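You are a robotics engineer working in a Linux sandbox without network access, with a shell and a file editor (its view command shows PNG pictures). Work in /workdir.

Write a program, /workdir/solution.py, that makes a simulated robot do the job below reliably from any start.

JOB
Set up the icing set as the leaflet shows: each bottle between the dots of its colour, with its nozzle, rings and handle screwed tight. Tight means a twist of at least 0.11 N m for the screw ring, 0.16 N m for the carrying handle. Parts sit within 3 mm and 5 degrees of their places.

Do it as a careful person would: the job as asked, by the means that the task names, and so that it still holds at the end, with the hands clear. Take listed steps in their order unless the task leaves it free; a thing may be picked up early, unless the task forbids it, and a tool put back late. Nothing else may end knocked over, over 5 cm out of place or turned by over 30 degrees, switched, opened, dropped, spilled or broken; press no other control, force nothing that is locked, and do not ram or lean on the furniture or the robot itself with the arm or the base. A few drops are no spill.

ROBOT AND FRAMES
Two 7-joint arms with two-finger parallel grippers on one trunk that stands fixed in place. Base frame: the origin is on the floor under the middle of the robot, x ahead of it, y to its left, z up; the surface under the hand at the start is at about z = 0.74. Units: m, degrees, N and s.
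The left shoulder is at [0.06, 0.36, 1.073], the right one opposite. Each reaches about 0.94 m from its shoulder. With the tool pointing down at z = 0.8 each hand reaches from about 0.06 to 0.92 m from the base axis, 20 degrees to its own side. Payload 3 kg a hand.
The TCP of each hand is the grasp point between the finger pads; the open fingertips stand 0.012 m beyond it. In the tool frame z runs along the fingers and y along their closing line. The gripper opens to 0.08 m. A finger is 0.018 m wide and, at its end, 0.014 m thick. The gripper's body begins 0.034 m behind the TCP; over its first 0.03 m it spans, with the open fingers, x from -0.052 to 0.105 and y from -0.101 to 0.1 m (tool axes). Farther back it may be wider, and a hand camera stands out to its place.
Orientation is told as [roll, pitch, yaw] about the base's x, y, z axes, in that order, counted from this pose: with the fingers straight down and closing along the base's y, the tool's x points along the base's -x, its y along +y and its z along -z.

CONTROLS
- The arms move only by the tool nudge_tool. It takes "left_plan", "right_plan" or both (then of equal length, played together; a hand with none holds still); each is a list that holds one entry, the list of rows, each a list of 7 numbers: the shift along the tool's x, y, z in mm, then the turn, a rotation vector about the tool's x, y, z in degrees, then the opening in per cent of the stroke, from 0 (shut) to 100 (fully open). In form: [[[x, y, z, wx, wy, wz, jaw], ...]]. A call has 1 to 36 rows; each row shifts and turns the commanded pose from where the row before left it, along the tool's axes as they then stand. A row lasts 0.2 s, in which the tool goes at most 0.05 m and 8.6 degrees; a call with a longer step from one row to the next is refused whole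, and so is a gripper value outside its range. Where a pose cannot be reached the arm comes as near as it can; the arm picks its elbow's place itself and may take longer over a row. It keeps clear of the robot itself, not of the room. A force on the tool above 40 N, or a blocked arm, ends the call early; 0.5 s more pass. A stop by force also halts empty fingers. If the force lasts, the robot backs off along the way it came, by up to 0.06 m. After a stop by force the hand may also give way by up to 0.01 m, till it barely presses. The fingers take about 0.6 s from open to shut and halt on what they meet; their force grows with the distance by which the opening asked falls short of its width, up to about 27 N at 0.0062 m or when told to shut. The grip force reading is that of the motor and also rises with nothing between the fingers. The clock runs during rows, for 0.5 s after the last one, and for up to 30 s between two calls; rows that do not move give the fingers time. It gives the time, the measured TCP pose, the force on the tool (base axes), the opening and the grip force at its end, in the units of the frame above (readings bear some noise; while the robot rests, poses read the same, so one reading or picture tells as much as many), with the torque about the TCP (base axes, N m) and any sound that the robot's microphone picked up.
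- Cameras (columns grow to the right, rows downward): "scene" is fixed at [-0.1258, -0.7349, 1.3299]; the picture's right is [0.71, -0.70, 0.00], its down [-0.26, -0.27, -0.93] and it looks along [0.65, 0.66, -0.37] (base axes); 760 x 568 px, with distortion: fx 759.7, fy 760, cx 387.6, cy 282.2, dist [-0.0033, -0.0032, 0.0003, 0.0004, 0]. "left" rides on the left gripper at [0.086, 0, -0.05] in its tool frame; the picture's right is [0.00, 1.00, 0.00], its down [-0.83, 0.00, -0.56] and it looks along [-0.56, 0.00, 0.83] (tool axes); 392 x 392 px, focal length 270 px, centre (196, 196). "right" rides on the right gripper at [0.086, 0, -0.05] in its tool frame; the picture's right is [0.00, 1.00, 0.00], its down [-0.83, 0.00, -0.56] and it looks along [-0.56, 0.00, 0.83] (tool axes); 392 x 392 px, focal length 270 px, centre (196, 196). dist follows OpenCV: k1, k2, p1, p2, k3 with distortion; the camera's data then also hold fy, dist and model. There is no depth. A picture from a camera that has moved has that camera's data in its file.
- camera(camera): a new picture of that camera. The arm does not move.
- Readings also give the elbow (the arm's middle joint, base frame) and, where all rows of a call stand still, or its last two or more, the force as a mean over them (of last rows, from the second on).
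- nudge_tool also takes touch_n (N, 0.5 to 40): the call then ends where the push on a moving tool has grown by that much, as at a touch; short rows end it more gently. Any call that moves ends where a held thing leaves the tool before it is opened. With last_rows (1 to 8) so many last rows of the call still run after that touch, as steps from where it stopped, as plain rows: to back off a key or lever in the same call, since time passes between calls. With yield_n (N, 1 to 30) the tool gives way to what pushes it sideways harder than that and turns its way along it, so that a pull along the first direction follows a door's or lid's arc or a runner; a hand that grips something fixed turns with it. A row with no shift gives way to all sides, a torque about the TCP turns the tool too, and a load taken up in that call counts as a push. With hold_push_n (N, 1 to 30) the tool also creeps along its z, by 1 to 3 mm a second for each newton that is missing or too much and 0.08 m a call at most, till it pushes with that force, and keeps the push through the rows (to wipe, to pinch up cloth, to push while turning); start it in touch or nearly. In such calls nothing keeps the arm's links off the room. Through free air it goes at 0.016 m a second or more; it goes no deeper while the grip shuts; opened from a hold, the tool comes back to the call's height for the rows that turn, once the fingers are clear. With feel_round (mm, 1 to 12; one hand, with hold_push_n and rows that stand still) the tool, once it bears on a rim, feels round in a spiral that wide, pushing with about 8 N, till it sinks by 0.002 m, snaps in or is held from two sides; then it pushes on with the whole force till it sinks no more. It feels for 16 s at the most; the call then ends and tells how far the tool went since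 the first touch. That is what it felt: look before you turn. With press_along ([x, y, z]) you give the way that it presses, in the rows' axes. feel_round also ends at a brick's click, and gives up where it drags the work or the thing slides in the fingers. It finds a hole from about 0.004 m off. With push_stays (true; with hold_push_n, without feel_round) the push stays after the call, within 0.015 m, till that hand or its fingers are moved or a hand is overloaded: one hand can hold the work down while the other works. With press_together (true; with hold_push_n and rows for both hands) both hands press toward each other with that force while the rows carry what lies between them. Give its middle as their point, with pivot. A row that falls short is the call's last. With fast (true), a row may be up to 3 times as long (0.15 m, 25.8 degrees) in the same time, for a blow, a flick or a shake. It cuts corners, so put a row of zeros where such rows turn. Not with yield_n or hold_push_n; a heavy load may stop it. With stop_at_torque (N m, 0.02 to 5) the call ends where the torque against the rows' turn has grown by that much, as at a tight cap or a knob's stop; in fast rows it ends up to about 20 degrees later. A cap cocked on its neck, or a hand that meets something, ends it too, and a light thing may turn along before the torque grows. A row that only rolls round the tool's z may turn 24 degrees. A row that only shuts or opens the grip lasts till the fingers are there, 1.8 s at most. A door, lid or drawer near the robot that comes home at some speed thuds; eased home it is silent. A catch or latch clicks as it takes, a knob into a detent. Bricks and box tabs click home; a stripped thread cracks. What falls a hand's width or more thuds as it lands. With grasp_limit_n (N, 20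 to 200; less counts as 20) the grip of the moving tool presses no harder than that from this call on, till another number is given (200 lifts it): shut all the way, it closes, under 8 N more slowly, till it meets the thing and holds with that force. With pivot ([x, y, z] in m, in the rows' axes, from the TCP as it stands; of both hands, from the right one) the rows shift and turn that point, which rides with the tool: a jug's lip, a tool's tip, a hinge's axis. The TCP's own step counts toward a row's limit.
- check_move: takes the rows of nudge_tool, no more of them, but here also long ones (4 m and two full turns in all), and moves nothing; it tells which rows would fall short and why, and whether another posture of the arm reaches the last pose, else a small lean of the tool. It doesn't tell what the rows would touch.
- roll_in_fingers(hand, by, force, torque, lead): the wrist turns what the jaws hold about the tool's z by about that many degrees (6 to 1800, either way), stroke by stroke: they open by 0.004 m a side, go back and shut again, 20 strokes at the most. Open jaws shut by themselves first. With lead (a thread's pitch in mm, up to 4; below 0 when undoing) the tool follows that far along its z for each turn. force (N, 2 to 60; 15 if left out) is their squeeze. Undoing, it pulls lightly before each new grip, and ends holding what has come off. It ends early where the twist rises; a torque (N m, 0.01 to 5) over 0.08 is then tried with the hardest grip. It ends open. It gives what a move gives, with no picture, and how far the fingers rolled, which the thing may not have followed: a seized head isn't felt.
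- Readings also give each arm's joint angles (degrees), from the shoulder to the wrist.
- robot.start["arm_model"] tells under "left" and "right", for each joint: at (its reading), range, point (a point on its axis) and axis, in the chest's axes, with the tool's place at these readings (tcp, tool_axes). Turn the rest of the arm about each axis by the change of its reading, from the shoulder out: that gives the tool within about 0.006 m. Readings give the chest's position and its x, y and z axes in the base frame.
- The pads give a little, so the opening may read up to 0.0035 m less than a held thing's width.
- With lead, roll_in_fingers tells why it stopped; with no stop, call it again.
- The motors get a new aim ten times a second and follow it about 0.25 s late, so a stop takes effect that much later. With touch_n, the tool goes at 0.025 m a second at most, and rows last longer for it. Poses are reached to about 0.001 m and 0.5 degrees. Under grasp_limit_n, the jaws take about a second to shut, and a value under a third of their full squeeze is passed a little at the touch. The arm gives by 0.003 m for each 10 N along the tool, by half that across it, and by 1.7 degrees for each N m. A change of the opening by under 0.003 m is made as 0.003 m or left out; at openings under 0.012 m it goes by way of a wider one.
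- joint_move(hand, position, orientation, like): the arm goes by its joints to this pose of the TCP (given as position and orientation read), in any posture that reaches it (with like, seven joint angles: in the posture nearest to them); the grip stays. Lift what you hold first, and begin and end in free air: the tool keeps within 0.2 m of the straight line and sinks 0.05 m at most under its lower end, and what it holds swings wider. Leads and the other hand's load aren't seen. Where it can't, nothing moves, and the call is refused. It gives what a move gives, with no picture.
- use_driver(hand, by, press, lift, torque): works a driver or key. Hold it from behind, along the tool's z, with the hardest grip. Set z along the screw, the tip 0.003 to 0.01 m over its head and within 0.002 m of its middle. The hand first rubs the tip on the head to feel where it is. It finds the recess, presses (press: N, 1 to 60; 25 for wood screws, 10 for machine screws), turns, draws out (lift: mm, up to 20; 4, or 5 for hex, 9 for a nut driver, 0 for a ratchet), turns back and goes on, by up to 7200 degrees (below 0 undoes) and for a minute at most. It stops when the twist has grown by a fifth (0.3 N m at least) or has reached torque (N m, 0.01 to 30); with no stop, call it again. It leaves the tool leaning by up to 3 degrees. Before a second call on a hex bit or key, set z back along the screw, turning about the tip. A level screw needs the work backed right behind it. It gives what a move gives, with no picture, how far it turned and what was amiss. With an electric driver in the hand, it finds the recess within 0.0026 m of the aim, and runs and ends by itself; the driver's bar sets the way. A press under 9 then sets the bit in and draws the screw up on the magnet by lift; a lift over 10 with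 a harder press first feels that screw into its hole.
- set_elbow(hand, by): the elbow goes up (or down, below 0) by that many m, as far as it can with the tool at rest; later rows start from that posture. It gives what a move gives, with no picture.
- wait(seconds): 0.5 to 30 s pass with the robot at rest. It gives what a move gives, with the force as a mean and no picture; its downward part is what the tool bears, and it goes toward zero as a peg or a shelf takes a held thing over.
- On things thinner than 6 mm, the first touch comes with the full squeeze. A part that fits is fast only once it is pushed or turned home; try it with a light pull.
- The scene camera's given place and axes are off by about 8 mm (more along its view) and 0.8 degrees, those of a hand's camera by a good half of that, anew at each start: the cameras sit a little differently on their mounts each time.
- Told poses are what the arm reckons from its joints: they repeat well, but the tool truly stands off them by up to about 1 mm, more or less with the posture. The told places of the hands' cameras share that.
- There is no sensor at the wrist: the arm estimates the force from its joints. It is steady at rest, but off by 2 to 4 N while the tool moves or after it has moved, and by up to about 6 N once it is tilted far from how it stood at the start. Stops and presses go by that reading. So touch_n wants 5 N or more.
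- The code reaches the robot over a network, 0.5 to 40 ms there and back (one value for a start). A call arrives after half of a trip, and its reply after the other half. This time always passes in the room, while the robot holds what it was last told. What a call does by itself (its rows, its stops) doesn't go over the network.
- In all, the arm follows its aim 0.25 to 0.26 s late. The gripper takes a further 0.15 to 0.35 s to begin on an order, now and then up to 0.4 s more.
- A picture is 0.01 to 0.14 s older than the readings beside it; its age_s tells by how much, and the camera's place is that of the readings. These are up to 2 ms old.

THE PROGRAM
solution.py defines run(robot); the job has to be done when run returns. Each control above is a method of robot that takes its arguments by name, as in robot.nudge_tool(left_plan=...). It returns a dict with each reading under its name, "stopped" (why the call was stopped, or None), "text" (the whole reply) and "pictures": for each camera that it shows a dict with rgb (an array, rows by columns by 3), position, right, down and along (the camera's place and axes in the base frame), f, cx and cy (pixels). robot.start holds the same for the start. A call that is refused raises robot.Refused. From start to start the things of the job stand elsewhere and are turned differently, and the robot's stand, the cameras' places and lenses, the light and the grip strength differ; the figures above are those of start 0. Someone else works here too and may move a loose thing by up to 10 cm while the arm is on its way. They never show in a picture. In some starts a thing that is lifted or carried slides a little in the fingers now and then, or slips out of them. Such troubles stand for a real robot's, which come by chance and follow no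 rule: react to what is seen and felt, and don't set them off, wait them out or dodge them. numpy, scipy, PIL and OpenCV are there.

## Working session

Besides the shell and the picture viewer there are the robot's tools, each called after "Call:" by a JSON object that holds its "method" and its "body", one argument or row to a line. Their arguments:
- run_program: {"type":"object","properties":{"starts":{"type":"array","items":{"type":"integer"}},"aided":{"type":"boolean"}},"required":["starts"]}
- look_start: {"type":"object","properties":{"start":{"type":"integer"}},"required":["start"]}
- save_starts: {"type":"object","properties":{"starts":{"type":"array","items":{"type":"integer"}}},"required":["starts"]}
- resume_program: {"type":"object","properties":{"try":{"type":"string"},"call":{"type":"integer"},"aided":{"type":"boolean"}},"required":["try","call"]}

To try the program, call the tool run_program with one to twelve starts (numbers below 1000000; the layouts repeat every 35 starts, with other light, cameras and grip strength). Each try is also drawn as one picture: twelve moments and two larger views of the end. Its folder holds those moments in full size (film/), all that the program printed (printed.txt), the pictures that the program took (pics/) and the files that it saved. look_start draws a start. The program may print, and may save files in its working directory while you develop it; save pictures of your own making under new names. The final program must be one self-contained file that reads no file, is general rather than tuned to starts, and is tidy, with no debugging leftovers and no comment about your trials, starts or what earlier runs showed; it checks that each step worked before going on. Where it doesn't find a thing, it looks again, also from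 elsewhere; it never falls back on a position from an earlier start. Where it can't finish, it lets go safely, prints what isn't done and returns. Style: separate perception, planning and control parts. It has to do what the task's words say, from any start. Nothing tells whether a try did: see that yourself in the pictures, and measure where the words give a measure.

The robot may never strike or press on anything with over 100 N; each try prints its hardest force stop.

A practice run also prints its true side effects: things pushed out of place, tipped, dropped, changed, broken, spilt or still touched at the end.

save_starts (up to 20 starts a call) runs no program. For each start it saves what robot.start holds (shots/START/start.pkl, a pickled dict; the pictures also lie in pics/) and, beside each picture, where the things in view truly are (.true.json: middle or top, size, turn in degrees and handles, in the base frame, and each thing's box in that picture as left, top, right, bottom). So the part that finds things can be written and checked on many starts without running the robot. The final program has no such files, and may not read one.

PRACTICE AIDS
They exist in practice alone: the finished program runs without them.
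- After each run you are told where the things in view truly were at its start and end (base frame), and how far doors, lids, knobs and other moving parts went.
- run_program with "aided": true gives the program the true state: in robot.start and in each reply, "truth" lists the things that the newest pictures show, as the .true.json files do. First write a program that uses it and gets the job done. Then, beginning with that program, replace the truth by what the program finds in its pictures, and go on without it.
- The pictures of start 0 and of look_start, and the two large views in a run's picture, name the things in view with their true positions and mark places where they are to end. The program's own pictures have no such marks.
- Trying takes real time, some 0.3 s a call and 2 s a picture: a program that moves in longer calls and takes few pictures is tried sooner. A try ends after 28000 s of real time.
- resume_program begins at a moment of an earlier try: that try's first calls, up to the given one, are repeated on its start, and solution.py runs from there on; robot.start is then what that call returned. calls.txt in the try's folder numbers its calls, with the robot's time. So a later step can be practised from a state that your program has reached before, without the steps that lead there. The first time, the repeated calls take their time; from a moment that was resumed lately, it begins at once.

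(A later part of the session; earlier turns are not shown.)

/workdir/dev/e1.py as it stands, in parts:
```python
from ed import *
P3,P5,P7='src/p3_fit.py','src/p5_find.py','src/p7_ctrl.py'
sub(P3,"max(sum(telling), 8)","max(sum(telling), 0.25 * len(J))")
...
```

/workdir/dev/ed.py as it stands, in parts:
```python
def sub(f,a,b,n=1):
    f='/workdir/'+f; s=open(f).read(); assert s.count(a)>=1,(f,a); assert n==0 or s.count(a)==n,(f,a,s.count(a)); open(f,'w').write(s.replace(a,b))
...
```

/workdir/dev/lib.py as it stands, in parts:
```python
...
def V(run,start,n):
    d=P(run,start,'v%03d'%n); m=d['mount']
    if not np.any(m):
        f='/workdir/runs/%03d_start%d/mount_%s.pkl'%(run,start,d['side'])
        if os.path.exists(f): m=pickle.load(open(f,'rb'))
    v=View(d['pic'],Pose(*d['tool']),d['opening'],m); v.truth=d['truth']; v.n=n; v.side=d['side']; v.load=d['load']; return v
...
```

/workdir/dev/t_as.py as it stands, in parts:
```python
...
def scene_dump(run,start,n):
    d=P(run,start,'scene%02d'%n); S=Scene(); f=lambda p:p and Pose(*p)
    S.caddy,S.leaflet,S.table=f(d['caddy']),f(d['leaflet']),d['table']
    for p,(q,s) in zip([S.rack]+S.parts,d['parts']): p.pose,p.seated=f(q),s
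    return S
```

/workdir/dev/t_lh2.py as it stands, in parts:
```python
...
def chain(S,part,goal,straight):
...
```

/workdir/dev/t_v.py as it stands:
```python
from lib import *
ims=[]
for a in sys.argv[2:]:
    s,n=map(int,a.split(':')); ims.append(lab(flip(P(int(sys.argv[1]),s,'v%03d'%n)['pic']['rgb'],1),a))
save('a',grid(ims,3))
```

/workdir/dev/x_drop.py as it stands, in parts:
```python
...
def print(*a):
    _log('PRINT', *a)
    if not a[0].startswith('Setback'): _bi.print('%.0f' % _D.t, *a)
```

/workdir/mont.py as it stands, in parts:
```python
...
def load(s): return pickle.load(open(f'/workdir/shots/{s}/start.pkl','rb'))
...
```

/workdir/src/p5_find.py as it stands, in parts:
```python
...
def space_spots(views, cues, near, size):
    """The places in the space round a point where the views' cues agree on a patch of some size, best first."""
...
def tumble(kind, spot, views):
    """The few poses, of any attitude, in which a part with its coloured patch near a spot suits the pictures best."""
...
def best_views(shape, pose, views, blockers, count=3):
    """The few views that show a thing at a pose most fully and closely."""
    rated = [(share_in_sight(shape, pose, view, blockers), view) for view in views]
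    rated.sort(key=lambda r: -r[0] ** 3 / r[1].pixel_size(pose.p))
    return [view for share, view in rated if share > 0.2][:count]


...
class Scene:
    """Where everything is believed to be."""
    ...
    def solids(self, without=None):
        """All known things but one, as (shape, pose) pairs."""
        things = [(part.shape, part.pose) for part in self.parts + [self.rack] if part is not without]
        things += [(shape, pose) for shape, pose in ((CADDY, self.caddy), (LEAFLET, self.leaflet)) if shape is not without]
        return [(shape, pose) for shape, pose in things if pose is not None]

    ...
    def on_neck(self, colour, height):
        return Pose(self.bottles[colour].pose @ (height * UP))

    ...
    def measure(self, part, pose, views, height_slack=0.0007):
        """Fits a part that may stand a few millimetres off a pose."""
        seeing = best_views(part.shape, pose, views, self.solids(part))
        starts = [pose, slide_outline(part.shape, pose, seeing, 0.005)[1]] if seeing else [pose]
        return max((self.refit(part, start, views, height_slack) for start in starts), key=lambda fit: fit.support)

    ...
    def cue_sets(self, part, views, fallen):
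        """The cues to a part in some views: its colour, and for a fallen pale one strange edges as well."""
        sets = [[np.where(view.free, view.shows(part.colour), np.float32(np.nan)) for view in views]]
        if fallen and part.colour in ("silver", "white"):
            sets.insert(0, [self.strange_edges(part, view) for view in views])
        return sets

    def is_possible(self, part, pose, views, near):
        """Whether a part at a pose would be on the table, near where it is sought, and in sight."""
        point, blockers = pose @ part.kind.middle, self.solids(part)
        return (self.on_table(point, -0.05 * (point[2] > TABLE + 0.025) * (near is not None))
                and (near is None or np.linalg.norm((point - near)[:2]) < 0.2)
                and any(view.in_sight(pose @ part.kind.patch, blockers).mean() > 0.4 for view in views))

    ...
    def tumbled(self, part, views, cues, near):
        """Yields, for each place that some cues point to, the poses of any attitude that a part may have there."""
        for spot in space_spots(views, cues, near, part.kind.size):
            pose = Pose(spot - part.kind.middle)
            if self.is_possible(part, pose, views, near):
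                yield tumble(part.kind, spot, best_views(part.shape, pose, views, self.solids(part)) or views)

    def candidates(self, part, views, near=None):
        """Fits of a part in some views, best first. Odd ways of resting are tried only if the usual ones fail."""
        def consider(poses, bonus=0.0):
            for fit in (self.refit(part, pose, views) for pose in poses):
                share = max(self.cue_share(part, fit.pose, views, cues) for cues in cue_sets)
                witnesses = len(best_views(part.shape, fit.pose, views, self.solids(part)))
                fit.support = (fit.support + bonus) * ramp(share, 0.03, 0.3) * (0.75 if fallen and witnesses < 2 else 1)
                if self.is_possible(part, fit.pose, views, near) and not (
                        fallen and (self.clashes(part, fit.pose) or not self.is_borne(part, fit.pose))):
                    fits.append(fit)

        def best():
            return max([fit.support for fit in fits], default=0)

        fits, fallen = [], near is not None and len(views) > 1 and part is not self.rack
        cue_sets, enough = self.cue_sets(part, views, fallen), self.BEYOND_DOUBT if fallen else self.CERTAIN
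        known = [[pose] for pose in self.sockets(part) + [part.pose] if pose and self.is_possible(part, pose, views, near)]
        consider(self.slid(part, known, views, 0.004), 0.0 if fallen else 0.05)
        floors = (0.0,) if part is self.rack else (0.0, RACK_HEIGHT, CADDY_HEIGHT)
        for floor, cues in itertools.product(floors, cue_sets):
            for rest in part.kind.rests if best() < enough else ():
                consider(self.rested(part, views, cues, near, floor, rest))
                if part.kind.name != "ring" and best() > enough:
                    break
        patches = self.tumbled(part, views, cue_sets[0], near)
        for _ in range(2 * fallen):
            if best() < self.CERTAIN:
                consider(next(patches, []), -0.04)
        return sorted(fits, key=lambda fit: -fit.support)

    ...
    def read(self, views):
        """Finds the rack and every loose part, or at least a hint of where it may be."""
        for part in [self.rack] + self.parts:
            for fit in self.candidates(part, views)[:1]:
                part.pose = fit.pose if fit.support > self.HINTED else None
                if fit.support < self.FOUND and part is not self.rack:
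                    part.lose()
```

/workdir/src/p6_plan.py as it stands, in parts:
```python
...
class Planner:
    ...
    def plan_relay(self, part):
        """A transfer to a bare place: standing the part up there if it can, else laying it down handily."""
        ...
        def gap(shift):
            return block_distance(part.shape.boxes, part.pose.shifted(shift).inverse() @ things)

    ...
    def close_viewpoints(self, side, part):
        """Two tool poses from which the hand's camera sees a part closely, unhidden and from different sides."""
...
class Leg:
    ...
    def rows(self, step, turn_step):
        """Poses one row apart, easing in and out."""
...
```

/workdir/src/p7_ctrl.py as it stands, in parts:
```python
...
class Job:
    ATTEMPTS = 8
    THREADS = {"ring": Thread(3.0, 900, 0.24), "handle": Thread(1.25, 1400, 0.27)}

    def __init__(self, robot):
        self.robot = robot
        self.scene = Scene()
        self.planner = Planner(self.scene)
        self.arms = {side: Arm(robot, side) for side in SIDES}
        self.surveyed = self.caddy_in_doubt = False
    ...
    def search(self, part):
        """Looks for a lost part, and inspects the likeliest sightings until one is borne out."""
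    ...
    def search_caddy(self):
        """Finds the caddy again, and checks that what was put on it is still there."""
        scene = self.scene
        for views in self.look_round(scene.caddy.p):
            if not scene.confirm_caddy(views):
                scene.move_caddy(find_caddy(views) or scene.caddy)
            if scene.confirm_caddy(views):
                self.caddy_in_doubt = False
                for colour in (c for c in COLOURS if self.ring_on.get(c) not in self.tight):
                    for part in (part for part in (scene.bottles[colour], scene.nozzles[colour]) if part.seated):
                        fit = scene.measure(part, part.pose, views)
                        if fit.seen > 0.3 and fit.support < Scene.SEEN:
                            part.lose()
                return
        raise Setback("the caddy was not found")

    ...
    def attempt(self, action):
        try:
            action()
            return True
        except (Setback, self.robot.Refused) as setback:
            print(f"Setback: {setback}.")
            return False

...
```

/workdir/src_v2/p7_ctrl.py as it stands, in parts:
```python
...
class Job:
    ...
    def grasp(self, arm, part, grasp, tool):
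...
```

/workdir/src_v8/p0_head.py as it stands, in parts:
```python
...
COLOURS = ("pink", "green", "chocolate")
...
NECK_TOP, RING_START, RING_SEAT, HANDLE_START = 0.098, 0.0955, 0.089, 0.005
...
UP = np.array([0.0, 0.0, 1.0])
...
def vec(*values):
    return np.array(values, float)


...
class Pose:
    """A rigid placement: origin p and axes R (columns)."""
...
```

```bash
cd /workdir/dev && export OMP_NUM_THREADS=1 OPENBLAS_NUM_THREADS=1 && python - <<'E'
from ed import *
f='src/p5_find.py'
sub(f,'''        """Yields, for each place that some cues point to, the poses of any attitude that a part may have there."""
        for spot in space_spots(views, cues, near, part.kind.size):
            pose = Pose(spot - part.kind.middle)
            if self.is_possible(part, pose, views, near):
                yield tumble(part.kind, spot, best_views(part.shape, pose, views, self.solids(part)) or views)
''','''        """Yields the poses of any attitude that a part may have, at the places that some cues point to best.

        A ring may also hang on a nozzle's tip.
        """
        hinted = (spot for spot in space_spots(views, cues, near, part.kind.size)
                  if self.is_possible(part, Pose(spot - part.kind.middle), views, near))
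        tips = [nozzle.pose @ (0.032 * UP) for nozzle in self.nozzles.values() if nozzle.seated and part in self.rings]
        for spot in itertools.chain(itertools.islice(hinted, 2), tips):
            seeing = best_views(part.shape, Pose(spot - part.kind.middle), views, self.solids(part))
            if np.linalg.norm((spot - near)[:2]) < 0.2:
                yield tumble(part.kind, spot, seeing or views)
''')
sub(f,'''        patches = self.tumbled(part, views, cue_sets[0], near)
        for _ in range(2 * fallen):
            if best() < self.CERTAIN:
                consider(next(patches, []), -0.04)
''','''        for poses in self.tumbled(part, views, cue_sets[0], near) if fallen and best() < self.CERTAIN else ():
            consider(poses, -0.04)
            if best() > self.CERTAIN:
                break
''')
E
cat > t_x.py <<'E'
from t_as import *
S=scene_dump(24,102,37); part=[r for r in S.rings if r.pose is None][0]
for ns in ((123,124),(123,124,125,126)):
    part.pose=None
    views=[V(24,102,n) for n in ns]; near=vec(0.523,0.086,0.873); t0=time.time()
    F=S.candidates(part,views,near); print([(round(f.support,2),f.pose.p.round(3)) for f in F[:3]],time.time()-t0)
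    part.pose=F[0].pose
    nz=S.nozzles['green']; f=S.measure(nz,nz.pose,views); print('nozzle',f.support,f.seen)
    f=S.measure(S.bottles['green'],S.bottles['green'].pose,views); print('bottle',f.support,f.seen)
Pl=Planner(S); m=Pl.plan_relay(part); print(m and (m.cost,m.side,m.grasp.key))
print(len(Pl.close_viewpoints('left',part)))
E
python t_x.py
```

```text
[(np.float64(0.71), array([0.523, 0.092, 0.869])), (np.float64(0.71), array([0.523, 0.092, 0.869])), (np.float64(0.7), array([0.523, 0.092, 0.869]))] 15.834641933441162
nozzle 0.6613125291316146 0.5230769230769231
bottle 0.6884900547083828 0.528395061728395
[(np.float64(0.71), array([0.523, 0.092, 0.869])), (np.float64(0.71), array([0.523, 0.092, 0.869])), (np.float64(0.71), array([0.523, 0.092, 0.869]))] 21.762584447860718
nozzle 0.44157804431267 0.47115384615384615
bottle 0.6903518648052661 0.5305755395683454
(np.float64(2.1146766272269932), 'left', (0.015799999999999998, -8, 0.047, 0.0))
2
```

```bash
cd /workdir/dev && python - <<'E'
from ed import *
sub('src/p7_ctrl.py','if fit.seen > 0.3 and fit.support < Scene.SEEN:','if fit.seen > 0.3 and fit.support < Scene.HINTED:')
E
cd ..; ./J 24 98 725 765 200 | cut -c1-200; grep -n "limit" runs/024_start94/log.txt | cut -c1-250; ./S 24 100 | cut -c1-1800;  ./S 24 94 | cut -c1-1800
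```

```text
 731.5 #267 nudge r 12 [0.8286,-0.2472,0.867] [-0,-14,-70] op 0.0497 j18,56,-11,65,-5,58,85 
 734.4 #269 nudge r 3 [0.8342,-0.2628,0.8098] [0,-14,-70] op 0.0339 j17,62,-11,62,-5,54,84 
 738.0 #270 nudge r 14 {touch_n: 12} [0.8375,-0.2724,0.7709] [0,-14,-70] op 0.0339 j16,67,-11,58,-5,53,84 
 739.4 #271 nudge r 1 [0.8375,-0.2723,0.7708] [0,-14,-70] op 0.0161 j16,67,-11,58,-5,53,84 
 740.8 #272 nudge r 3 [0.8373,-0.2724,0.8005] [0,-14,-70] op 0.0161 j16,64,-11,61,-5,54,83 
 740.8 -- insert
 744.7 #273 nudge r 10 [0.837,-0.272,1.0405] [0,-14,-70] op 0.028 j16,49,-12,52,-4,77,79 {heard: thud}
 744.7 DROP silver nozzle after 0.196 at [0.837,-0.272,1.003]
 746.7 #274 nudge r 6 [0.8369,-0.272,1.0409] [0,-14,-70] op 0.028 j16,49,-12,52,-4,77,79 
 746.7 PRINT Setback: dropped silver nozzle.
 748.0 #275 nudge r 1 [0.8369,-0.272,1.0409] [0,-14,-70] op 0.0 j16,49,-12,52,-4,77,79 
 749.3 #276 nudge r 1 [0.8369,-0.272,1.0409] [0,-14,-70] op 0.0339 j16,49,-12,52,-4,77,79 
 750.9 #277 nudge r 4 [0.8296,-0.2551,1.1119] [0,-14,-70] op 0.0339 j15,57,-12,26,-4,95,78 
 752.0 #278 nudge r 2 [0.8297,-0.2551,1.1118] [0,-14,-70] op 0.0339 j15,57,-12,26,-4,95,78 
 752.0 PRINT Setback: the right arm fell short.
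 752.0 == search silver nozzle
 754.3 #279 nudge r 7 [0.7862,-0.2377,0.9671] [0,6,-34] op 0.0798 j9,43,-1,68,5,72,40 
 754.3 TRUE silver star nozzle [0.772,-0.184,0.749] yaw 142.0 tilt 105 was [0.837,-0.27,0.767]
 756.7 #281 nudge r 6 [0.7922,-0.2757,0.9664] [0,4,6] op 0.0798 j4,44,3,68,-2,73,2 
 759.5 #282 nudge r 7 [0.7989,-0.3187,0.9671] [0,6,52] op 0.0798 j-1,44,8,67,-11,73,-43 
63:  76.0   #41 nudge l 1  [0.5453, 0.2354, 0.8849] [0.0, 0.0, -58.0] F [3.0, -0.6, 5.6] op 0.0033 j-9,11,23,137,-8,33,-38  STOP stopped in row 1 (left hand): the force on the tool passed its limit at 40 N (the readings are from after the stop); the 
## 024_start100
f.84/0(0,e1) f.88/0(0,e2) f.82/0(0,e1) f.73/0(0,e1) f.93/0(0,e1) f.85/0(0,e1) f.85/0(0,e0) f.77/0(0,e1) f.83/0(0,e2) f.93/0(0,e2) f.84/0(0,e1) 
74.7 DROP pink bottle 0.084 f.88/0(0,e1) f.86/0(0,e2) pink bottle ok t2 131s 
156.6 DROP green bottle 0.202 f.86/0(0,e0) f.81/0(0,e2) green bottle ok t2 97s 
253.0 DROP chocolate bottle 0.233 f.73/0(0,e1) f.72/0(0,e1) chocolate bottle ok t2 136s 
392.0 DROP gold nozzle 0.067 f.50/106(80,e2) f.71/78(80,e0) !422.2 the gold nozzle is hemmed in. relay 
478.8 DROP blue nozzle 0.083 f.97/0(0,e1) f.87/0(0,e1) relay !552.0 the held thing left the tool f.96/0(0,e0) f.86/0(0,e1) gold nozzle FAILED t4 215s relay 
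677.4 DROP handle 0.050 f.88/0(0,e0) f.89/0(0,e1) relay silver nozzle ok t2 131s ring pink skipped t0 0s 
785.2 DROP ring 0.102 f.92/0(0,e1) f.89/0(0,e1) elbow ring green ok t2 96s 
876.0 DROP ring 0.077 f.94/0(0,e1) f.91/0(0,e1) ring chocolate ok t2 84s elbow
## 024_start94
f.89/0(0,e1) f.89/0(0,e0) f.84/0(0,e0) f.82/0(0,e1) f.85/0(0,e0) f.93/0(0,e0) f.89/0(0,e1) f.86/0(0,e0) f.86/0(0,e1) f.00/0(0,e1) f.92/0(0,e1) 
72.9 DROP pink bottle 0.141 f.84/90(90,e1) f.80/89(90,e1) relay pink bottle ok t2 173s 
221.0 DROP chocolate bottle 0.089 f.78/0(0,e1) f.80/0(0,e1) chocolate bottle ok t2 82s 
318.8 DROP gold nozzle 0.164 f.64/107(105,e1) f.71/108(105,e1) relay hand_over elbow gold nozzle ok t2 247s elbow 
565.5 DROP blue nozzle 0.186 f.77/107(105,e2) f.76/107(105,e1) relay hand_over blue nozzle ok t2 217s 
783.6 DROP silver nozzle 0.119 f.78/0(0,e1) f.77/0(0,e2) silver nozzle ok t2 148s elbow 
925.8 DROP ring 0.174 f.96/0(0,e1) elbow f.90/0(0,e1) ring pink ok t2 101s 
1029.9 DROP ring 0.169 f.92/0(0,e1) f.87/0(0,e1) ring green ok t2 116s elbow 
1144.4 DROP ring 0.162 f.92/0(0,e0) f.81/0(0,e0) ring chocolate ok t2 106s
```

```bash
cd /workdir; ./L 24 94 66 100 260 | cut -c1-260 | head -30; ./L 24 100 385 680 170 | grep -v "plan .*None\|refit" | grep "TRUE\|--\|==\|PRINT\|handover\|DUMP\|plan" | cut -c1-170 | head -70
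```

```text
 67.0 #36 nudge l 14 {touch_n: 12} [0.6425,0.3783,0.8116] [0.0,-0.0,-2.0] F [3.3,-0.8,-0.4] op 0.057 
 68.6 #37 nudge l 1 [0.642,0.3784,0.8107] [-0.0,-0.0,-2.0] F [5.1,0.5,0.4] op 0.0437 
 69.7 #38 nudge l 3 [0.6427,0.3784,0.8406] [-0.0,-0.0,-2.0] F [4.1,0.1,-2.5] op 0.0437 
 69.7 -- insert
 72.9 #39 nudge l 13 [0.5444,0.2375,0.8787] [0.0,0.0,-59.0] F [3.3,1.4,0.2] op 0.0558 
 72.9 DROP pink bottle after 0.141 at [0.565,0.267,0.875]
 74.6 #40 nudge l 6 [0.5444,0.2376,0.8788] [0.0,0.0,-58.0] F [3.1,1.2,0.7] op 0.0558 
 74.6 PRINT Setback: dropped pink bottle.
 76.0 #41 nudge l 1 [0.5453,0.2354,0.8849] [0.0,0.0,-58.0] F [3.0,-0.6,5.6] op 0.0033 STOP stopped in row 1 (left hand): the force on the tool passed its limit at 40 N (the readings are from after the stop); the commanded pose is now the measured one {stops so
 78.0 #42 nudge l 1 [0.5451,0.2355,0.885] [0.0,0.0,-58.0] F [2.5,0.3,-1.6] op 0.0574 {stops so far: 1,the hardest at 40 N}
 79.3 #43 nudge l 4 [0.544,0.2366,0.9835] [0.0,0.0,-58.0] F [4.7,2.3,-1.7] op 0.0574 {stops so far: 1,the hardest at 40 N}
 80.2 #44 nudge l 2 [0.5441,0.2365,0.9834] [0.0,0.0,-58.0] F [4.7,2.3,-1.5] op 0.0574 {stops so far: 1,the hardest at 40 N}
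 81.1 #45 nudge l 2 [0.5444,0.2366,0.979] [0.0,0.0,-58.0] F [3.4,1.0,0.8] op 0.0574 {stops so far: 1,the hardest at 40 N}
 81.1 DUMP 1 search
 81.1 == search pink bottle
 83.0 #46 nudge l 6 [0.5197,0.2234,0.9736] [-2.0,2.0,-20.0] F [3.7,0.9,-0.1] op 0.08 {stops so far: 1,the hardest at 40 N}
 85.0 #47 nudge l 7 [0.4906,0.2088,0.9662] [-0.0,6.0,26.0] F [3.9,2.7,0.8] op 0.08 {stops so far: 1,the hardest at 40 N}
 85.0 TRUE pink icing bottle [0.524,0.225,0.797] yaw -15.0 tilt 90 was [0.642,0.378,0.789]
 86.8 #49 nudge l 6 [0.5015,0.2458,0.966] [-0.0,4.0,-14.0] F [3.3,0.6,-0.3] op 0.08 {stops so far: 1,the hardest at 40 N}
 88.7 #50 nudge l 7 [0.5149,0.2874,0.9665] [0.0,6.0,-59.0] F [3.5,1.6,-1.2] op 0.08 {stops so far: 1,the hardest at 40 N}
 88.7 find pink bottle [15,16] 2.0s | 0.84 at [0.5236,0.2248,0.7973] tilt 89.8 err [-0.4,-0.2,0.3] tilt 90 yaw -29.5 | 0.21 at [0.5156,0.2319,0.8238] tilt 0.2 err [-8.4,6.9,26.8] tilt 90 yaw -34.1
 88.7 refit green bottle [15,16] sup 0.87 seen 1.00 moved [0.3,0.0,0.5] at [0.4938,0.366,0.7894] tilt 0.1 err [-0.2,-0.0,0.4] tilt 0 yaw 0.5
 88.7 refit ring [15,16] sup 0.96 seen 1.00 moved [-0.3,0.3,-0.1] at [0.553,-0.0301,0.7469] tilt 0.0 err [-0.0,-0.1,-0.1] tilt 0
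 88.7 refit ring [15,16] sup 0.95 seen 0.93 moved [-0.0,-0.6,0.0] at [0.6018,0.0421,0.7464] tilt 0.1 err [-0.2,-0.9,-0.6] tilt 0
 88.7 refit gold nozzle [15,16] sup 0.90 seen 0.40 moved [0.3,-0.7,-0.2] at [0.7992,0.0613,0.7677] tilt 0.0 err [0.2,-0.7,0.7] tilt 0
 88.7 DUMP 2 inspect
 88.7 -- inspect pink bottle
 89.8 #52 nudge l 3 [0.4998,0.261,0.9344] [-0.0,-1.0,-56.0] F [4.2,0.7,-0.4] op 0.08 {stops so far: 1,the hardest at 40 N}
 92.4 #54 nudge l 7 [0.494,0.23,0.9341] [0.0,-1.0,-11.0] F [4.8,1.4,1.4] op 0.08 {stops so far: 1,the hardest at 40 N}
 94.6 #55 nudge l 7 [0.4879,0.2007,0.9341] [-0.0,-1.0,34.0] F [3.9,2.1,-0.8] op 0.08 {stops so far: 1,the hardest at 40 N}
 388.6 -- insert
 394.1 PRINT Setback: dropped gold nozzle.
 398.9 DUMP 7 search
 398.9 == search gold nozzle
 403.2 TRUE gold round nozzle [0.735,-0.06,0.763] yaw -144.0 tilt 80 was [0.74,-0.069,0.767]
 407.9 DUMP 8 inspect
 407.9 -- inspect gold nozzle
 422.2 == seat_nozzle pink
 422.2 handover gold nozzle 3.8s None
 422.2 plan gold nozzle 3.0s (right,cost 5.55,[0.018,-94.0,0.028,0.009],[0.738,-0.064,0.771],[0.67,19.86,55.1,-112.42],[0.402,0.26,0.762],[0.68,3.08,69.01,-29.31])
 422.2 handover gold nozzle 24.9s (left,cost 1.01,[0.003,136.0,0.037,0.004],[0.44,0.1,0.98],[0.26,-0.72,0.64],[0.42,-83.26,105.32,-66.65],[0.47,69.1,50.78,-150.51])
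 422.2 -- make_room gold nozzle
 422.2 plan handle 2.8s (right,cost 0.78,[0.131,0.0,0.05,0.0],[0.7,-0.233,0.885],[0.56,-0.17,45.55,-40.38],[0.4,0.26,0.871],[0.62,0.0,50.73,-48.74])
 422.2 plan blue nozzle 5.5s (right,cost 0.93,[0.0235,0.0,0.034,0.0],[0.727,-0.124,0.771],[0.63,-0.01,42.54,-111.35],[0.4,0.26,0.764],[0.63,0.0,42.06,-48.74])
 422.2 handover gold nozzle 14.4s None
 422.2 plan gold nozzle 6.0s (right,cost 3.67,[0.018,-94.0,0.028,0.009],[0.738,-0.064,0.771],[0.67,19.86,55.1,-112.42],[0.402,0.26,0.762],[0.68,3.08,69.01,-29.31])
 422.2 handover gold nozzle 5.5s (left,cost 1.01,[0.003,136.0,0.037,0.004],[0.44,0.1,0.98],[0.26,-0.72,0.64],[0.42,-83.26,105.32,-66.65],[0.47,69.1,50.78,-150.51])
 422.2 handover gold nozzle 2.1s None
 422.2 plan gold nozzle 1.8s (right,cost 5.55,[0.018,-94.0,0.028,0.009],[0.738,-0.064,0.771],[0.67,19.86,55.1,-112.42],[0.402,0.26,0.762],[0.68,3.08,69.01,-29.31])
 422.2 handover gold nozzle 6.5s (left,cost 1.01,[0.003,136.0,0.037,0.004],[0.44,0.1,0.98],[0.26,-0.72,0.64],[0.42,-83.26,105.32,-66.65],[0.47,69.1,50.78,-150.51])
 422.2 handover gold nozzle 2.0s None
 422.2 plan gold nozzle 2.7s (right,cost 3.67,[0.018,-94.0,0.028,0.009],[0.738,-0.064,0.771],[0.67,19.86,55.1,-112.42],[0.402,0.26,0.762],[0.68,3.08,69.01,-29.31])
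 422.2 handover gold nozzle 13.9s (left,cost 1.01,[0.003,136.0,0.037,0.004],[0.44,0.1,0.98],[0.26,-0.72,0.64],[0.42,-83.26,105.32,-66.65],[0.47,69.1,50.78,-150.51])
 422.2 PRINT Setback: the gold nozzle is hemmed in.
 422.2 == seat_nozzle pink
 422.2 handover gold nozzle 9.2s None
 422.2 plan gold nozzle 8.0s (right,cost 5.55,[0.018,-94.0,0.028,0.009],[0.738,-0.064,0.771],[0.67,19.86,55.1,-112.42],[0.402,0.26,0.762],[0.68,3.08,69.01,-29.31])
 422.2 handover gold nozzle 34.1s (left,cost 1.01,[0.003,136.0,0.037,0.004],[0.44,0.1,0.98],[0.26,-0.72,0.64],[0.42,-83.26,105.32,-66.65],[0.47,69.1,50.78,-150.51])
 422.2 -- make_room gold nozzle
 422.2 plan handle 1.9s (right,cost 0.78,[0.131,0.0,0.05,0.0],[0.7,-0.233,0.885],[0.56,-0.17,45.55,-40.38],[0.4,0.26,0.871],[0.62,0.0,50.73,-48.74])
 422.2 plan blue nozzle 6.4s (right,cost 0.93,[0.0235,0.0,0.034,0.0],[0.727,-0.124,0.771],[0.63,-0.01,42.54,-111.35],[0.4,0.26,0.764],[0.63,0.0,42.06,-48.74])
 422.2 handover gold nozzle 6.7s None
 422.2 plan gold nozzle 5.1s (right,cost 3.67,[0.018,-94.0,0.028,0.009],[0.738,-0.064,0.771],[0.67,19.86,55.1,-112.42],[0.402,0.26,0.762],[0.68,3.08,69.01,-29.31])
 422.2 handover gold nozzle 8.5s (left,cost 1.01,[0.003,136.0,0.037,0.004],[0.44,0.1,0.98],[0.26,-0.72,0.64],[0.42,-83.26,105.32,-66.65],[0.47,69.1,50.78,-150.51])
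 422.2 handover gold nozzle 1.9s None
 422.2 plan gold nozzle 1.8s (right,cost 5.55,[0.018,-94.0,0.028,0.009],[0.738,-0.064,0.771],[0.67,19.86,55.1,-112.42],[0.402,0.26,0.762],[0.68,3.08,69.01,-29.31])
 422.2 handover gold nozzle 6.4s (left,cost 1.01,[0.003,136.0,0.037,0.004],[0.44,0.1,0.98],[0.26,-0.72,0.64],[0.42,-83.26,105.32,-66.65],[0.47,69.1,50.78,-150.51])
 422.2 handover gold nozzle 1.6s None
 422.2 plan gold nozzle 2.9s (right,cost 3.67,[0.018,-94.0,0.028,0.009],[0.738,-0.064,0.771],[0.67,19.86,55.1,-112.42],[0.402,0.26,0.762],[0.68,3.08,69.01,-29.31])
 422.2 handover gold nozzle 28.2s (left,cost 1.01,[0.003,136.0,0.037,0.004],[0.44,0.1,0.98],[0.26,-0.72,0.64],[0.42,-83.26,105.32,-66.65],[0.47,69.1,50.78,-150.51])
 422.2 plan blue nozzle 7.4s (right,cost 0.93,[0.0235,0.0,0.034,0.0],[0.727,-0.124,0.771],[0.63,-0.01,42.54,-111.35],[0.4,0.26,0.764],[0.63,0.0,42.06,-48.74])
 422.2 DUMP 9 relay
 422.2 -- relay blue nozzle
 422.2 -- take blue nozzle
 472.7 == set_down
 480.6 PRINT Setback: dropped blue nozzle.
 485.8 DUMP 10 search
 485.8 == search blue nozzle
 497.1 DUMP 11 inspect
 497.1 -- inspect blue nozzle
 507.2 == seat_nozzle pink
 507.2 handover gold nozzle 7.1s None
 507.2 plan gold nozzle 12.3s (right,cost 5.66,[0.018,-94.0,0.028,0.009],[0.738,-0.064,0.771],[0.67,19.86,55.1,-112.42],[0.402,0.26,0.762],[0.68,3.08,69.01,-29.31])
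 507.2 handover gold nozzle 24.5s (left,cost 1.01,[0.003,136.0,0.037,0.004],[0.44,0.1,0.98],[0.26,-0.72,0.64],[0.42,-83.26,105.32,-66.65],[0.47,69.1,50.78,-150.51])
 507.2 -- make_room gold nozzle
 507.2 plan handle 1.6s (right,cost 0.78,[0.131,0.0,0.05,0.0],[0.7,-0.233,0.885],[0.56,-0.17,45.55,-40.38],[0.4,0.26,0.871],[0.62,0.0,50.73,-48.74])
 507.2 plan blue nozzle 6.4s (right,cost 0.88,[0.0235,0.0,0.034,0.0],[0.728,-0.123,0.771],[0.63,-0.0,43.01,-10.69],[0.4,0.26,0.764],[0.63,0.0,42.06,-48.74])
 507.2 handover gold nozzle 10.2s None
 507.2 plan gold nozzle 8.2s (right,cost 3.67,[0.018,-94.0,0.028,0.009],[0.738,-0.064,0.771],[0.67,19.86,55.1,-112.42],[0.402,0.26,0.762],[0.68,3.08,69.01,-29.31])
 507.2 handover gold nozzle 17.3s (left,cost 1.01,[0.003,136.0,0.037,0.004],[0.44,0.1,0.98],[0.26,-0.72,0.64],[0.42,-83.26,105.32,-66.65],[0.47,69.1,50.78,-150.51])
 507.2 handover gold nozzle 3.6s None
 507.2 plan gold nozzle 2.8s (right,cost 5.66,[0.018,-94.0,0.028,0.009],[0.738,-0.064,0.771],[0.67,19.86,55.1,-112.42],[0.402,0.26,0.762],[0.68,3.08,69.01,-29.31])
 507.2 handover gold nozzle 9.6s (left,cost 1.01,[0.003,136.0,0.037,0.004],[0.44,0.1,0.98],[0.26,-0.72,0.64],[0.42,-83.26,105.32,-66.65],[0.47,69.1,50.78,-150.51])
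 507.2 handover gold nozzle 4.2s None
 507.2 plan gold nozzle 5.1s (right,cost 3.67,[0.018,-94.0,0.028,0.009],[0.738,-0.064,0.771],[0.67,19.86,55.1,-112.42],[0.402,0.26,0.762],[0.68,3.08,69.01,-29.31])
 507.2 handover gold nozzle 21.1s (left,cost 1.01,[0.003,136.0,0.037,0.004],[0.44,0.1,0.98],[0.26,-0.72,0.64],[0.42,-83.26,105.32,-66.65],[0.47,69.1,50.78,-150.51])
 507.2 plan blue nozzle 5.0s (right,cost 0.88,[0.0235,0.0,0.034,0.0],[0.728,-0.123,0.771],[0.63,-0.0,43.01,-10.69],[0.4,0.26,0.764],[0.63,0.0,42.06,-48.74])
 507.2 DUMP 12 relay
 507.2 -- relay blue nozzle
 507.2 -- take blue nozzle
```

```bash
cd /workdir/dev && python - <<'E'
from ed import *
sub('src/p7_ctrl.py','ATTEMPTS = 8','ATTEMPTS = 12')
E
cat > mkres.py <<'E'
# mkres.py run start dump step colour : build a solution that takes up an earlier try at a scene dump and does one step
import sys,re,subprocess,pickle,numpy as np
run,start,dump=map(int,sys.argv[1:4]); step=sys.argv[4]; arg=sys.argv[5:]
d='/workdir/runs/%03d_start%d/'%(run,start); call=None; pos=None
for l in open(d+'log.txt'):
    m=re.search(r' #(\d+) ',l)
    if m: call=int(m[1])
    m=re.search(r' #\d+ nudge . .*?(\[[-\d., ]+\])',l)
    if m: pos=m[1]
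    if 'DUMP %d '%dump in l: break
sc=pickle.load(open(d+'scene%02d.pkl'%dump,'rb'))
mounts={s:pickle.load(open(d+'mount_%s.pkl'%s,'rb')).tolist() for s in ('left','right')}
t=lambda p:p and (p[0].tolist(),p[1].tolist())
open('/workdir/dev/x_res.py','w').write('''
def _perform(s):
    sc = s.scene; f = lambda p: p and Pose(*p)
    sc.caddy, sc.leaflet, sc.table = f(%r), f(%r), np.array(%r)
    for p, (q, seated) in zip([sc.rack] + sc.parts, %r):
        p.pose, p.seated = f(q), seated
        if q is None: p.last_seen = np.array(%s)
    for side, m in %r.items(): s.arms[side].mount = np.array(m)
    s.surveyed = True
    for ring in sc.rings:
        for c in COLOURS:
            if ring.seated and ring.pose.gap(sc.on_neck(c, RING_START))[0] < 0.02: s.ring_on[c] = ring; s.tight.add(ring)
    for k in range(6):
        any(s.attempt(s.prepare) for _ in range(3))
        if s.attempt(partial(s.%s, *%r)): return []
    return ['step']
Job.perform = _perform
'''%(t(sc['caddy']),t(sc['leaflet']),sc['table'].tolist(),[(t(q),s) for q,s in sc['parts']],pos,mounts,step,arg))
print('call',call); subprocess.run(['/workdir/build.sh','x_res.py'])
E
python mkres.py 24 101 18 seat_nozzle green; sed -n 310,316p ../runs/024_start101/calls.txt | cut -c1-120
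```

```text
2421 solution.py
call 314
310 878.6 s nudge_tool
311 878.9 s camera
312 881.0 s nudge_tool
313 883.2 s nudge_tool
314 883.4 s camera
315 916.6 s nudge_tool
316 921.1 s nudge_tool
```

Call:
{"method": "resume_program", "body": {
  "try": "024_start101",
  "call": 314,
  "aided": true
}}

```text
start 101: the program ran to its end; ended at 1085 s after 89 calls; force stops 0; side effects: none; picture: runs/025_start101/film.png
truly, at the start (base frame, m): marble caddy middle [0.684, 0.114, 0.764], turned -171.0 degrees; chocolate icing bottle middle [0.806, 0.399, 0.789], turned 94.0 degrees; silver star nozzle middle [0.781, -0.203, 0.767], turned -92.0 degrees; pink icing bottle middle [0.747, 0.32, 0.789], turned -106.0 degrees; gold round nozzle middle [0.784, -0.093, 0.767], turned -92.0 degrees; green icing bottle middle [0.604, 0.292, 0.789], turned -98.0 degrees; blue leaf nozzle middle [0.782, -0.148, 0.767], turned -92.0 degrees; screw ring middle [0.613, -0.037, 0.747], turned -101.0 degrees; screw ring middle [0.68, -0.114, 0.747], turned 51.0 degrees; screw ring middle [0.585, -0.16, 0.747], turned -69.0 degrees; carrying handle middle [0.779, -0.261, 0.824], turned -92.0 degrees; nozzle rack middle [0.781, -0.178, 0.753], turned -92.0 degrees
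truly, at the end (base frame, m): marble caddy middle [0.684, 0.114, 0.764], turned -171.0 degrees; chocolate icing bottle middle [0.736, 0.094, 0.799], turned 158.0 degrees; silver star nozzle middle [0.781, -0.203, 0.767], turned -92.0 degrees; pink icing bottle middle [0.675, 0.17, 0.799], turned 9.0 degrees; gold round nozzle middle [0.676, 0.17, 0.861], turned 151.0 degrees; green icing bottle middle [0.641, 0.079, 0.799], turned 39.0 degrees; blue leaf nozzle middle [0.641, 0.079, 0.861], turned -14.0 degrees; screw ring middle [0.613, -0.037, 0.747], turned -101.0 degrees; screw ring middle [0.68, -0.114, 0.747], turned 51.0 degrees; carrying handle middle [0.779, -0.261, 0.824], turned -92.0 degrees; icing set leaflet middle [0.966, 0.169, 0.873], turned -94.0 degrees; nozzle rack middle [0.781, -0.178, 0.753], turned -92.0 degrees
1085 The icing set is assembled.
sim 1085 real 333 calls 89 views 16
```

```bash
cd /workdir; ./S 25; ./L 25 101 0 1000 150 | grep "TRUE\|touch_n\|DUMP" | head -12; cd dev; python mkres.py 24 96 3 seat_nozzle pink
```

```text
## 025_start101
f.78/105(105,e1) drag f.81/105(104,e1) f.70/102(104,e1) drag elbow f.82/106(104,e1) f.79/106(104,e1) relay elbow hand_over elbow
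 883.4 DUMP 1 inspect
 890.3 DUMP 2 drag
 921.9 #9 nudge r 7 {touch_n: 6} [0.6941,-0.0257,0.7576] [6.0,-10.0,59.0] F [-0.6,0.8,0.3] op 0.0 
 929.6 #10 nudge r 36 {touch_n: 15} [0.5892,0.0013,0.7559] [6.0,-10.0,59.0] F [0.0,0.2,0.7] op 0.0 
 933.5 #11 nudge r 17 {touch_n: 15} [0.5399,0.015,0.7553] [6.0,-10.0,59.0] F [0.3,-0.2,-0.2] op 0.0 
 934.9 DUMP 3 search
 937.5 TRUE blue leaf nozzle [0.57,0.04,0.748] yaw -153.0 tilt 104 was [0.653,-0.011,0.749]
 941.2 DUMP 4 inspect
 947.3 DUMP 5 drag
 977.6 #28 nudge l 9 {touch_n: 6} [0.5932,0.0438,0.7673] [20.0,31.0,-85.0] F [-0.4,0.0,1.1] op 0.0 STOP stopped in row 9 (left hand): TOUCH 
 985.1 #30 nudge l 31 {touch_n: 15} [0.506,0.0201,0.766] [20.0,31.0,-85.0] F [1.4,0.0,2.2] op 0.0 
 986.4 DUMP 6 search
2421 solution.py
call 102
```

Call:
{"method": "resume_program", "body": {
  "try": "024_start96",
  "call": 102,
  "aided": true
}}

```text
start 96: the program ran to its end; ended at 956 s after 200 calls; force stops 0; side effects: none; picture: runs/026_start96/film.png
truly, at the start (base frame, m): marble caddy middle [0.725, 0.193, 0.764], turned -88.0 degrees; chocolate icing bottle middle [0.629, 0.478, 0.789], turned 107.0 degrees; silver star nozzle middle [0.771, -0.122, 0.767], turned -99.0 degrees; pink icing bottle middle [0.774, 0.395, 0.789], turned -119.0 degrees; gold round nozzle middle [0.789, -0.014, 0.767], turned -99.0 degrees; green icing bottle middle [0.553, 0.347, 0.789], turned -98.0 degrees; blue leaf nozzle middle [0.78, -0.068, 0.767], turned -99.0 degrees; screw ring middle [0.691, 0.015, 0.747], turned -74.0 degrees; screw ring middle [0.659, -0.061, 0.747], turned -104.0 degrees; screw ring middle [0.689, -0.129, 0.747], turned -99.0 degrees; carrying handle middle [0.752, -0.196,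 0.76], turned -79.0 degrees; nozzle rack middle [0.775, -0.098, 0.753], turned -99.0 degrees; icing set leaflet middle [0.948, 0.268, 0.873], turned -89.0 degrees
truly, at the end (base frame, m): marble caddy middle [0.725, 0.193, 0.764], turned -88.0 degrees; chocolate icing bottle middle [0.751, 0.242, 0.799], turned 62.0 degrees; silver star nozzle middle [0.771, -0.122, 0.767], turned -99.0 degrees; pink icing bottle middle [0.669, 0.192, 0.799], turned -178.0 degrees; gold round nozzle middle [0.744, 0.089, 0.749], turned 116.0 degrees; green icing bottle middle [0.755, 0.146, 0.799], turned -148.0 degrees; blue leaf nozzle middle [0.78, -0.068, 0.767], turned -99.0 degrees; screw ring middle [0.691, 0.015, 0.747], turned -74.0 degrees; screw ring middle [0.659, -0.061, 0.747], turned -104.0 degrees; screw ring middle [0.689, -0.129, 0.747], turned -99.0 degrees; carrying handle middle [0.752, -0.196, 0.76], turned -79.0 degrees; nozzle rack middle [0.775, -0.098, 0.753], turned -99.0 degrees; icing set leaflet middle [0.948, 0.268, 0.873], turned -89.0 degrees
730 Setback: no way was found to take the gold nozzle.
776 Setback: no way was found to take the gold nozzle.
822 Setback: no way was found to take the gold nozzle.
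864 Setback: no way was found to take the gold nozzle.
910 Setback: no way was found to take the gold nozzle.
956 Setback: no way was found to take the gold nozzle.
956 Not done: step.
sim 956 real 1730 calls 200 views 46
```

```bash
cd /workdir; ./S 26; ./L 26 96 0 740 150 | grep "TRUE\|touch_n\|DUMP.*drag\|find" | cut -c1-140| head -50; cd dev; export OMP_NUM_THREADS=1 OPENBLAS_NUM_THREADS=1; python t_v.py 26 96:1 96:2 96:10 96:14 96:23 96:26
```

```text
## 026_start96
f.73/105(105,e2) drag elbow f.69/106(104,e2) f.72/106(104,e2) drag f.72/105(104,e1) f.76/106(104,e1) drag f.78/106(104,e1) f.73/107(104,e2) drag f.86/108(105,e1) elbow f.71/107(105,e1) drag f.85/108(105,e1) elbow f.70/107(105,e1) drag f.76/108(105,e2) elbow f.65/107(105,e2) !730.2 no way was found to take the gold nozzle. f.82/107(105,e2) f.72/107(105,e2) !776.1 no way was found to take the gold nozzle. f.85/107(105,e1) f.68/107(105,e2) !821.6 no way was found to take the gold nozzle. f.81/107(105,e1) f.77/107(105,e2) !863.5 no way was found to take the gold nozzle. f.85/107(105,e1) f.69/107(105,e2) !910.0 no way was found to take the gold nozzle. f.83/107(105,e1) f.72/107(105,e1) !955.8 no way was found to take the gold nozzle.
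 263.5 find gold nozzle [1,2] 4.6s | 0.73 at [0.8104,0.0799,0.7504] tilt 105.2 err [0.4,0.9,1.4] tilt 105 | 0.73 at [0.8104,0.0799,0.7504] t
 263.5 DUMP 2 drag
 307.4 #10 nudge r 9 {touch_n: 6} [0.8116,0.0758,0.7762] [0.0,48.0,-120.0] F [-1.0,-2.3,3.1] op 0.0 
 314.7 #11 nudge r 34 {touch_n: 15} [0.714,0.0505,0.7733] [0.0,48.0,-120.0] F [-1.9,-1.1,0.2] op 0.0 
 323.5 TRUE gold round nozzle [0.797,0.078,0.748] yaw -1.0 tilt 104 was [0.81,0.079,0.749]
 327.2 find gold nozzle [3,4] 5.7s | 0.69 at [0.7987,0.0787,0.7486] tilt 106.4 err [1.7,0.7,0.6] tilt 104 | 0.65 at [0.7985,0.0784,0.749] ti
 346.0 find gold nozzle [5,6] 6.6s | 0.72 at [0.7974,0.0787,0.7499] tilt 106.3 err [0.4,0.7,1.9] tilt 104 | 0.72 at [0.7975,0.0787,0.7498] t
 346.0 DUMP 5 drag
 390.9 #33 nudge l 9 {touch_n: 6} [0.8015,0.0831,0.7768] [-21.0,-12.0,122.0] F [1.5,0.8,1.4] op 0.0 
 397.6 #34 nudge l 31 {touch_n: 15} [0.7146,0.0583,0.7736] [-21.0,-12.0,122.0] F [0.3,0.6,0.8] op 0.0 
 408.4 TRUE gold round nozzle [0.793,0.076,0.748] yaw 5.0 tilt 104 was [0.797,0.078,0.748]
 412.1 find gold nozzle [7,8] 4.2s | 0.72 at [0.7937,0.0761,0.7484] tilt 105.4 err [0.7,0.1,0.4] tilt 104 | 0.68 at [0.7933,0.0762,0.7488] t
 426.1 find gold nozzle [9,10] 0.4s | 0.76 at [0.7926,0.0765,0.7493] tilt 106.0 err [-0.4,0.5,1.3] tilt 104 | 0.76 at [0.7926,0.0765,0.7493]
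 426.1 DUMP 8 drag
 452.7 #56 nudge l 9 {touch_n: 6} [0.8073,0.0781,0.7715] [-21.0,-12.0,122.0] F [1.5,0.6,1.9] op 0.0 STOP stopped in row 9 (left hand): TOUCH
 460.2 #58 nudge l 31 {touch_n: 15} [0.7214,0.0554,0.7695] [-21.0,-12.0,122.0] F [1.7,-0.7,-1.2] op 0.0 
 470.8 TRUE gold round nozzle [0.746,0.087,0.748] yaw 113.0 tilt 104 was [0.793,0.076,0.748]
 474.6 find gold nozzle [11,12] 0.7s | 0.78 at [0.7471,0.0877,0.7483] tilt 105.8 err [1.1,0.7,0.3] tilt 104 | 0.57 at [0.7386,0.0835,0.7606]
 485.0 find gold nozzle [13,14] 4.6s | 0.73 at [0.7464,0.0872,0.7499] tilt 106.8 err [0.4,0.2,1.9] tilt 104 | 0.72 at [0.7464,0.0873,0.7499]
 485.0 DUMP 11 drag
 527.6 #78 nudge r 9 {touch_n: 6} [0.7458,0.0833,0.7777] [-0.0,48.0,-90.0] F [-1.0,-2.3,0.6] op 0.0 STOP stopped in row 9 (right hand): TOUC
 536.0 #80 nudge r 36 {touch_n: 15} [0.6559,0.0294,0.7752] [-0.0,48.0,-90.0] F [-0.3,0.0,-0.4] op 0.0 
 538.1 #81 nudge r 8 {touch_n: 15} [0.6358,0.0181,0.7755] [-0.0,48.0,-90.0] F [0.7,-1.7,0.5] op 0.0 
 547.4 find gold nozzle [15,16] 0.4s | 0.86 at [0.7473,0.0893,0.7488] tilt 107.8 err [1.3,0.3,-0.2] tilt 105 | 0.40 at [0.7402,0.0854,0.7608
 567.1 find gold nozzle [17,18] 3.5s | 0.71 at [0.7463,0.0891,0.7501] tilt 107.1 err [0.3,0.1,1.1] tilt 105 | 0.70 at [0.7463,0.089,0.7501] 
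 567.1 DUMP 14 drag
 610.5 #103 nudge r 9 {touch_n: 6} [0.7448,0.0852,0.7791] [0.0,48.0,-90.0] F [-1.1,-1.7,-1.6] op 0.0 STOP stopped in row 9 (right hand): TOU
 619.8 #105 nudge r 36 {touch_n: 15} [0.6505,0.0328,0.7766] [0.0,48.0,-90.0] F [-0.5,-2.7,-1.7] op 0.0 
 621.9 #106 nudge r 8 {touch_n: 15} [0.6309,0.0209,0.7759] [0.0,48.0,-90.0] F [-0.9,-1.5,-0.3] op 0.0 
 630.8 find gold nozzle [19,20] 0.4s | 0.85 at [0.7444,0.0882,0.7494] tilt 107.6 err [1.4,0.2,0.4] tilt 105 | 0.40 at [0.7373,0.0849,0.7609]
 648.4 find gold nozzle [21,22] 4.6s | 0.70 at [0.7435,0.088,0.7501] tilt 107.1 err [0.5,0.0,1.1] tilt 105 | 0.68 at [0.7435,0.088,0.7502] t
 648.4 DUMP 17 drag
 691.0 #128 nudge r 9 {touch_n: 6} [0.7419,0.0844,0.7789] [0.0,48.0,-90.0] F [0.5,-2.9,-0.8] op 0.0 STOP stopped in row 9 (right hand): TOUC
 699.0 #130 nudge r 34 {touch_n: 15} [0.6572,0.0346,0.7769] [0.0,48.0,-90.0] F [0.1,-1.1,-0.5] op 0.0 
 707.9 find gold nozzle [23,24] 4.2s | 0.76 at [0.7445,0.09,0.7504] tilt 107.8 err [0.5,1.0,1.4] tilt 105 | 0.74 at [0.7441,0.0895,0.7508] t
 730.2 find gold nozzle [25,26] 5.9s | 0.65 at [0.7443,0.0897,0.7503] tilt 107.0 err [0.3,0.7,1.3] tilt 105 | 0.64 at [0.7444,0.0897,0.7502]
```

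View /workdir/view/a.png

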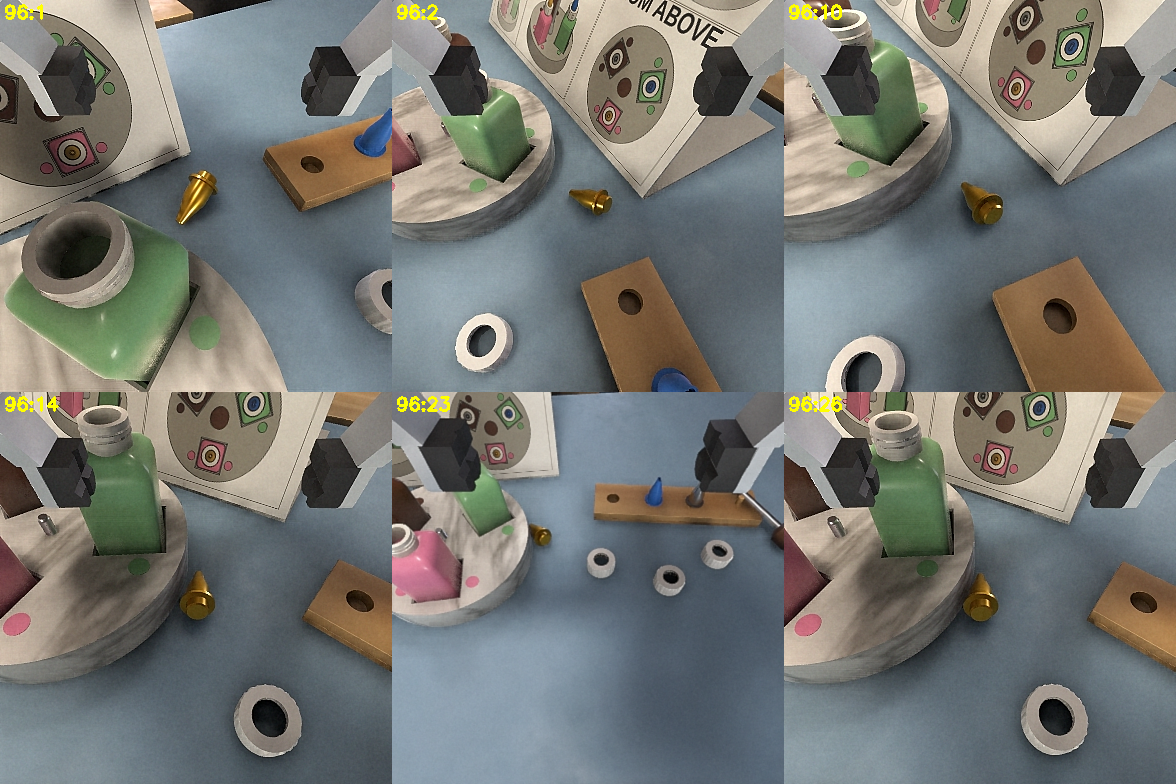

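```bash
cd /workdir; python3 - <<'E'
import glob,re,collections
C=collections.Counter(); N=collections.Counter(); starts=0; ST=collections.Counter(); rows=[]
for d in sorted(glob.glob('runs/0*_start*')):
    r=int(d[5:8])
    try: L=open(d+'/log.txt').read().split('\n')
    except: continue
    sab=any('DROP' in l for l in L)
    if r<10: continue
    cur=None;k=0; ph=None
    for l in L:
        m=re.search(r'-- take (.*)',l)
        if m: cur=m[1].split()[-1]; N[cur]+=1
        m=re.search(r'(--|==) (insert|set_down|hand_over|tighten|take)',l)
        if m: ph=m[2]
        if 'PRINT' in l and ('left the tool' in l or 'left the fingers' in l): C[cur]+=1; ST[cur,ph]+=1; k+=1
    rows.append((r,sab,k))
print(C,N); print(ST)
print(collections.Counter(k for r,s,k in rows if not s), collections.Counter(k for r,s,k in rows if s))
E
```

```text
Counter({'bottle': 20, 'nozzle': 18, 'ring': 13, 'handle': 8, None: 2}) Counter({'nozzle': 348, 'bottle': 316, 'ring': 262, 'handle': 171})
Counter({('bottle', 'insert'): 9, ('ring', 'insert'): 8, ('nozzle', 'insert'): 7, ('bottle', 'set_down'): 6, ('nozzle', 'set_down'): 5, ('bottle', 'take'): 5, ('ring', 'set_down'): 4, ('nozzle', 'take'): 4, ('handle', 'take'): 3, ('handle', 'set_down'): 3, (None, 'insert'): 2, ('handle', 'insert'): 2, ('nozzle', 'hand_over'): 2, ('ring', 'take'): 1})
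Counter({0: 50, 1: 10, 2: 4, 3: 3, 5: 1}) Counter({0: 14, 1: 7, 3: 3, 2: 2, 4: 1, 5: 1})
```

```bash
cd /workdir; ls runs/026_start96/film | head -20; python3 -c "
from PIL import Image
import glob
f=sorted(glob.glob('runs/026_start96/film/*'))
print(Image.open(f[3]).size)"
```

```text
00_0s.png
01_24s.png
02_81s.png
03_110s.png
04_144s.png
05_178s.png
06_251s.png
07_378s.png
08_468s.png
09_634s.png
10_808s.png
11_956s.png
(640, 400)
```

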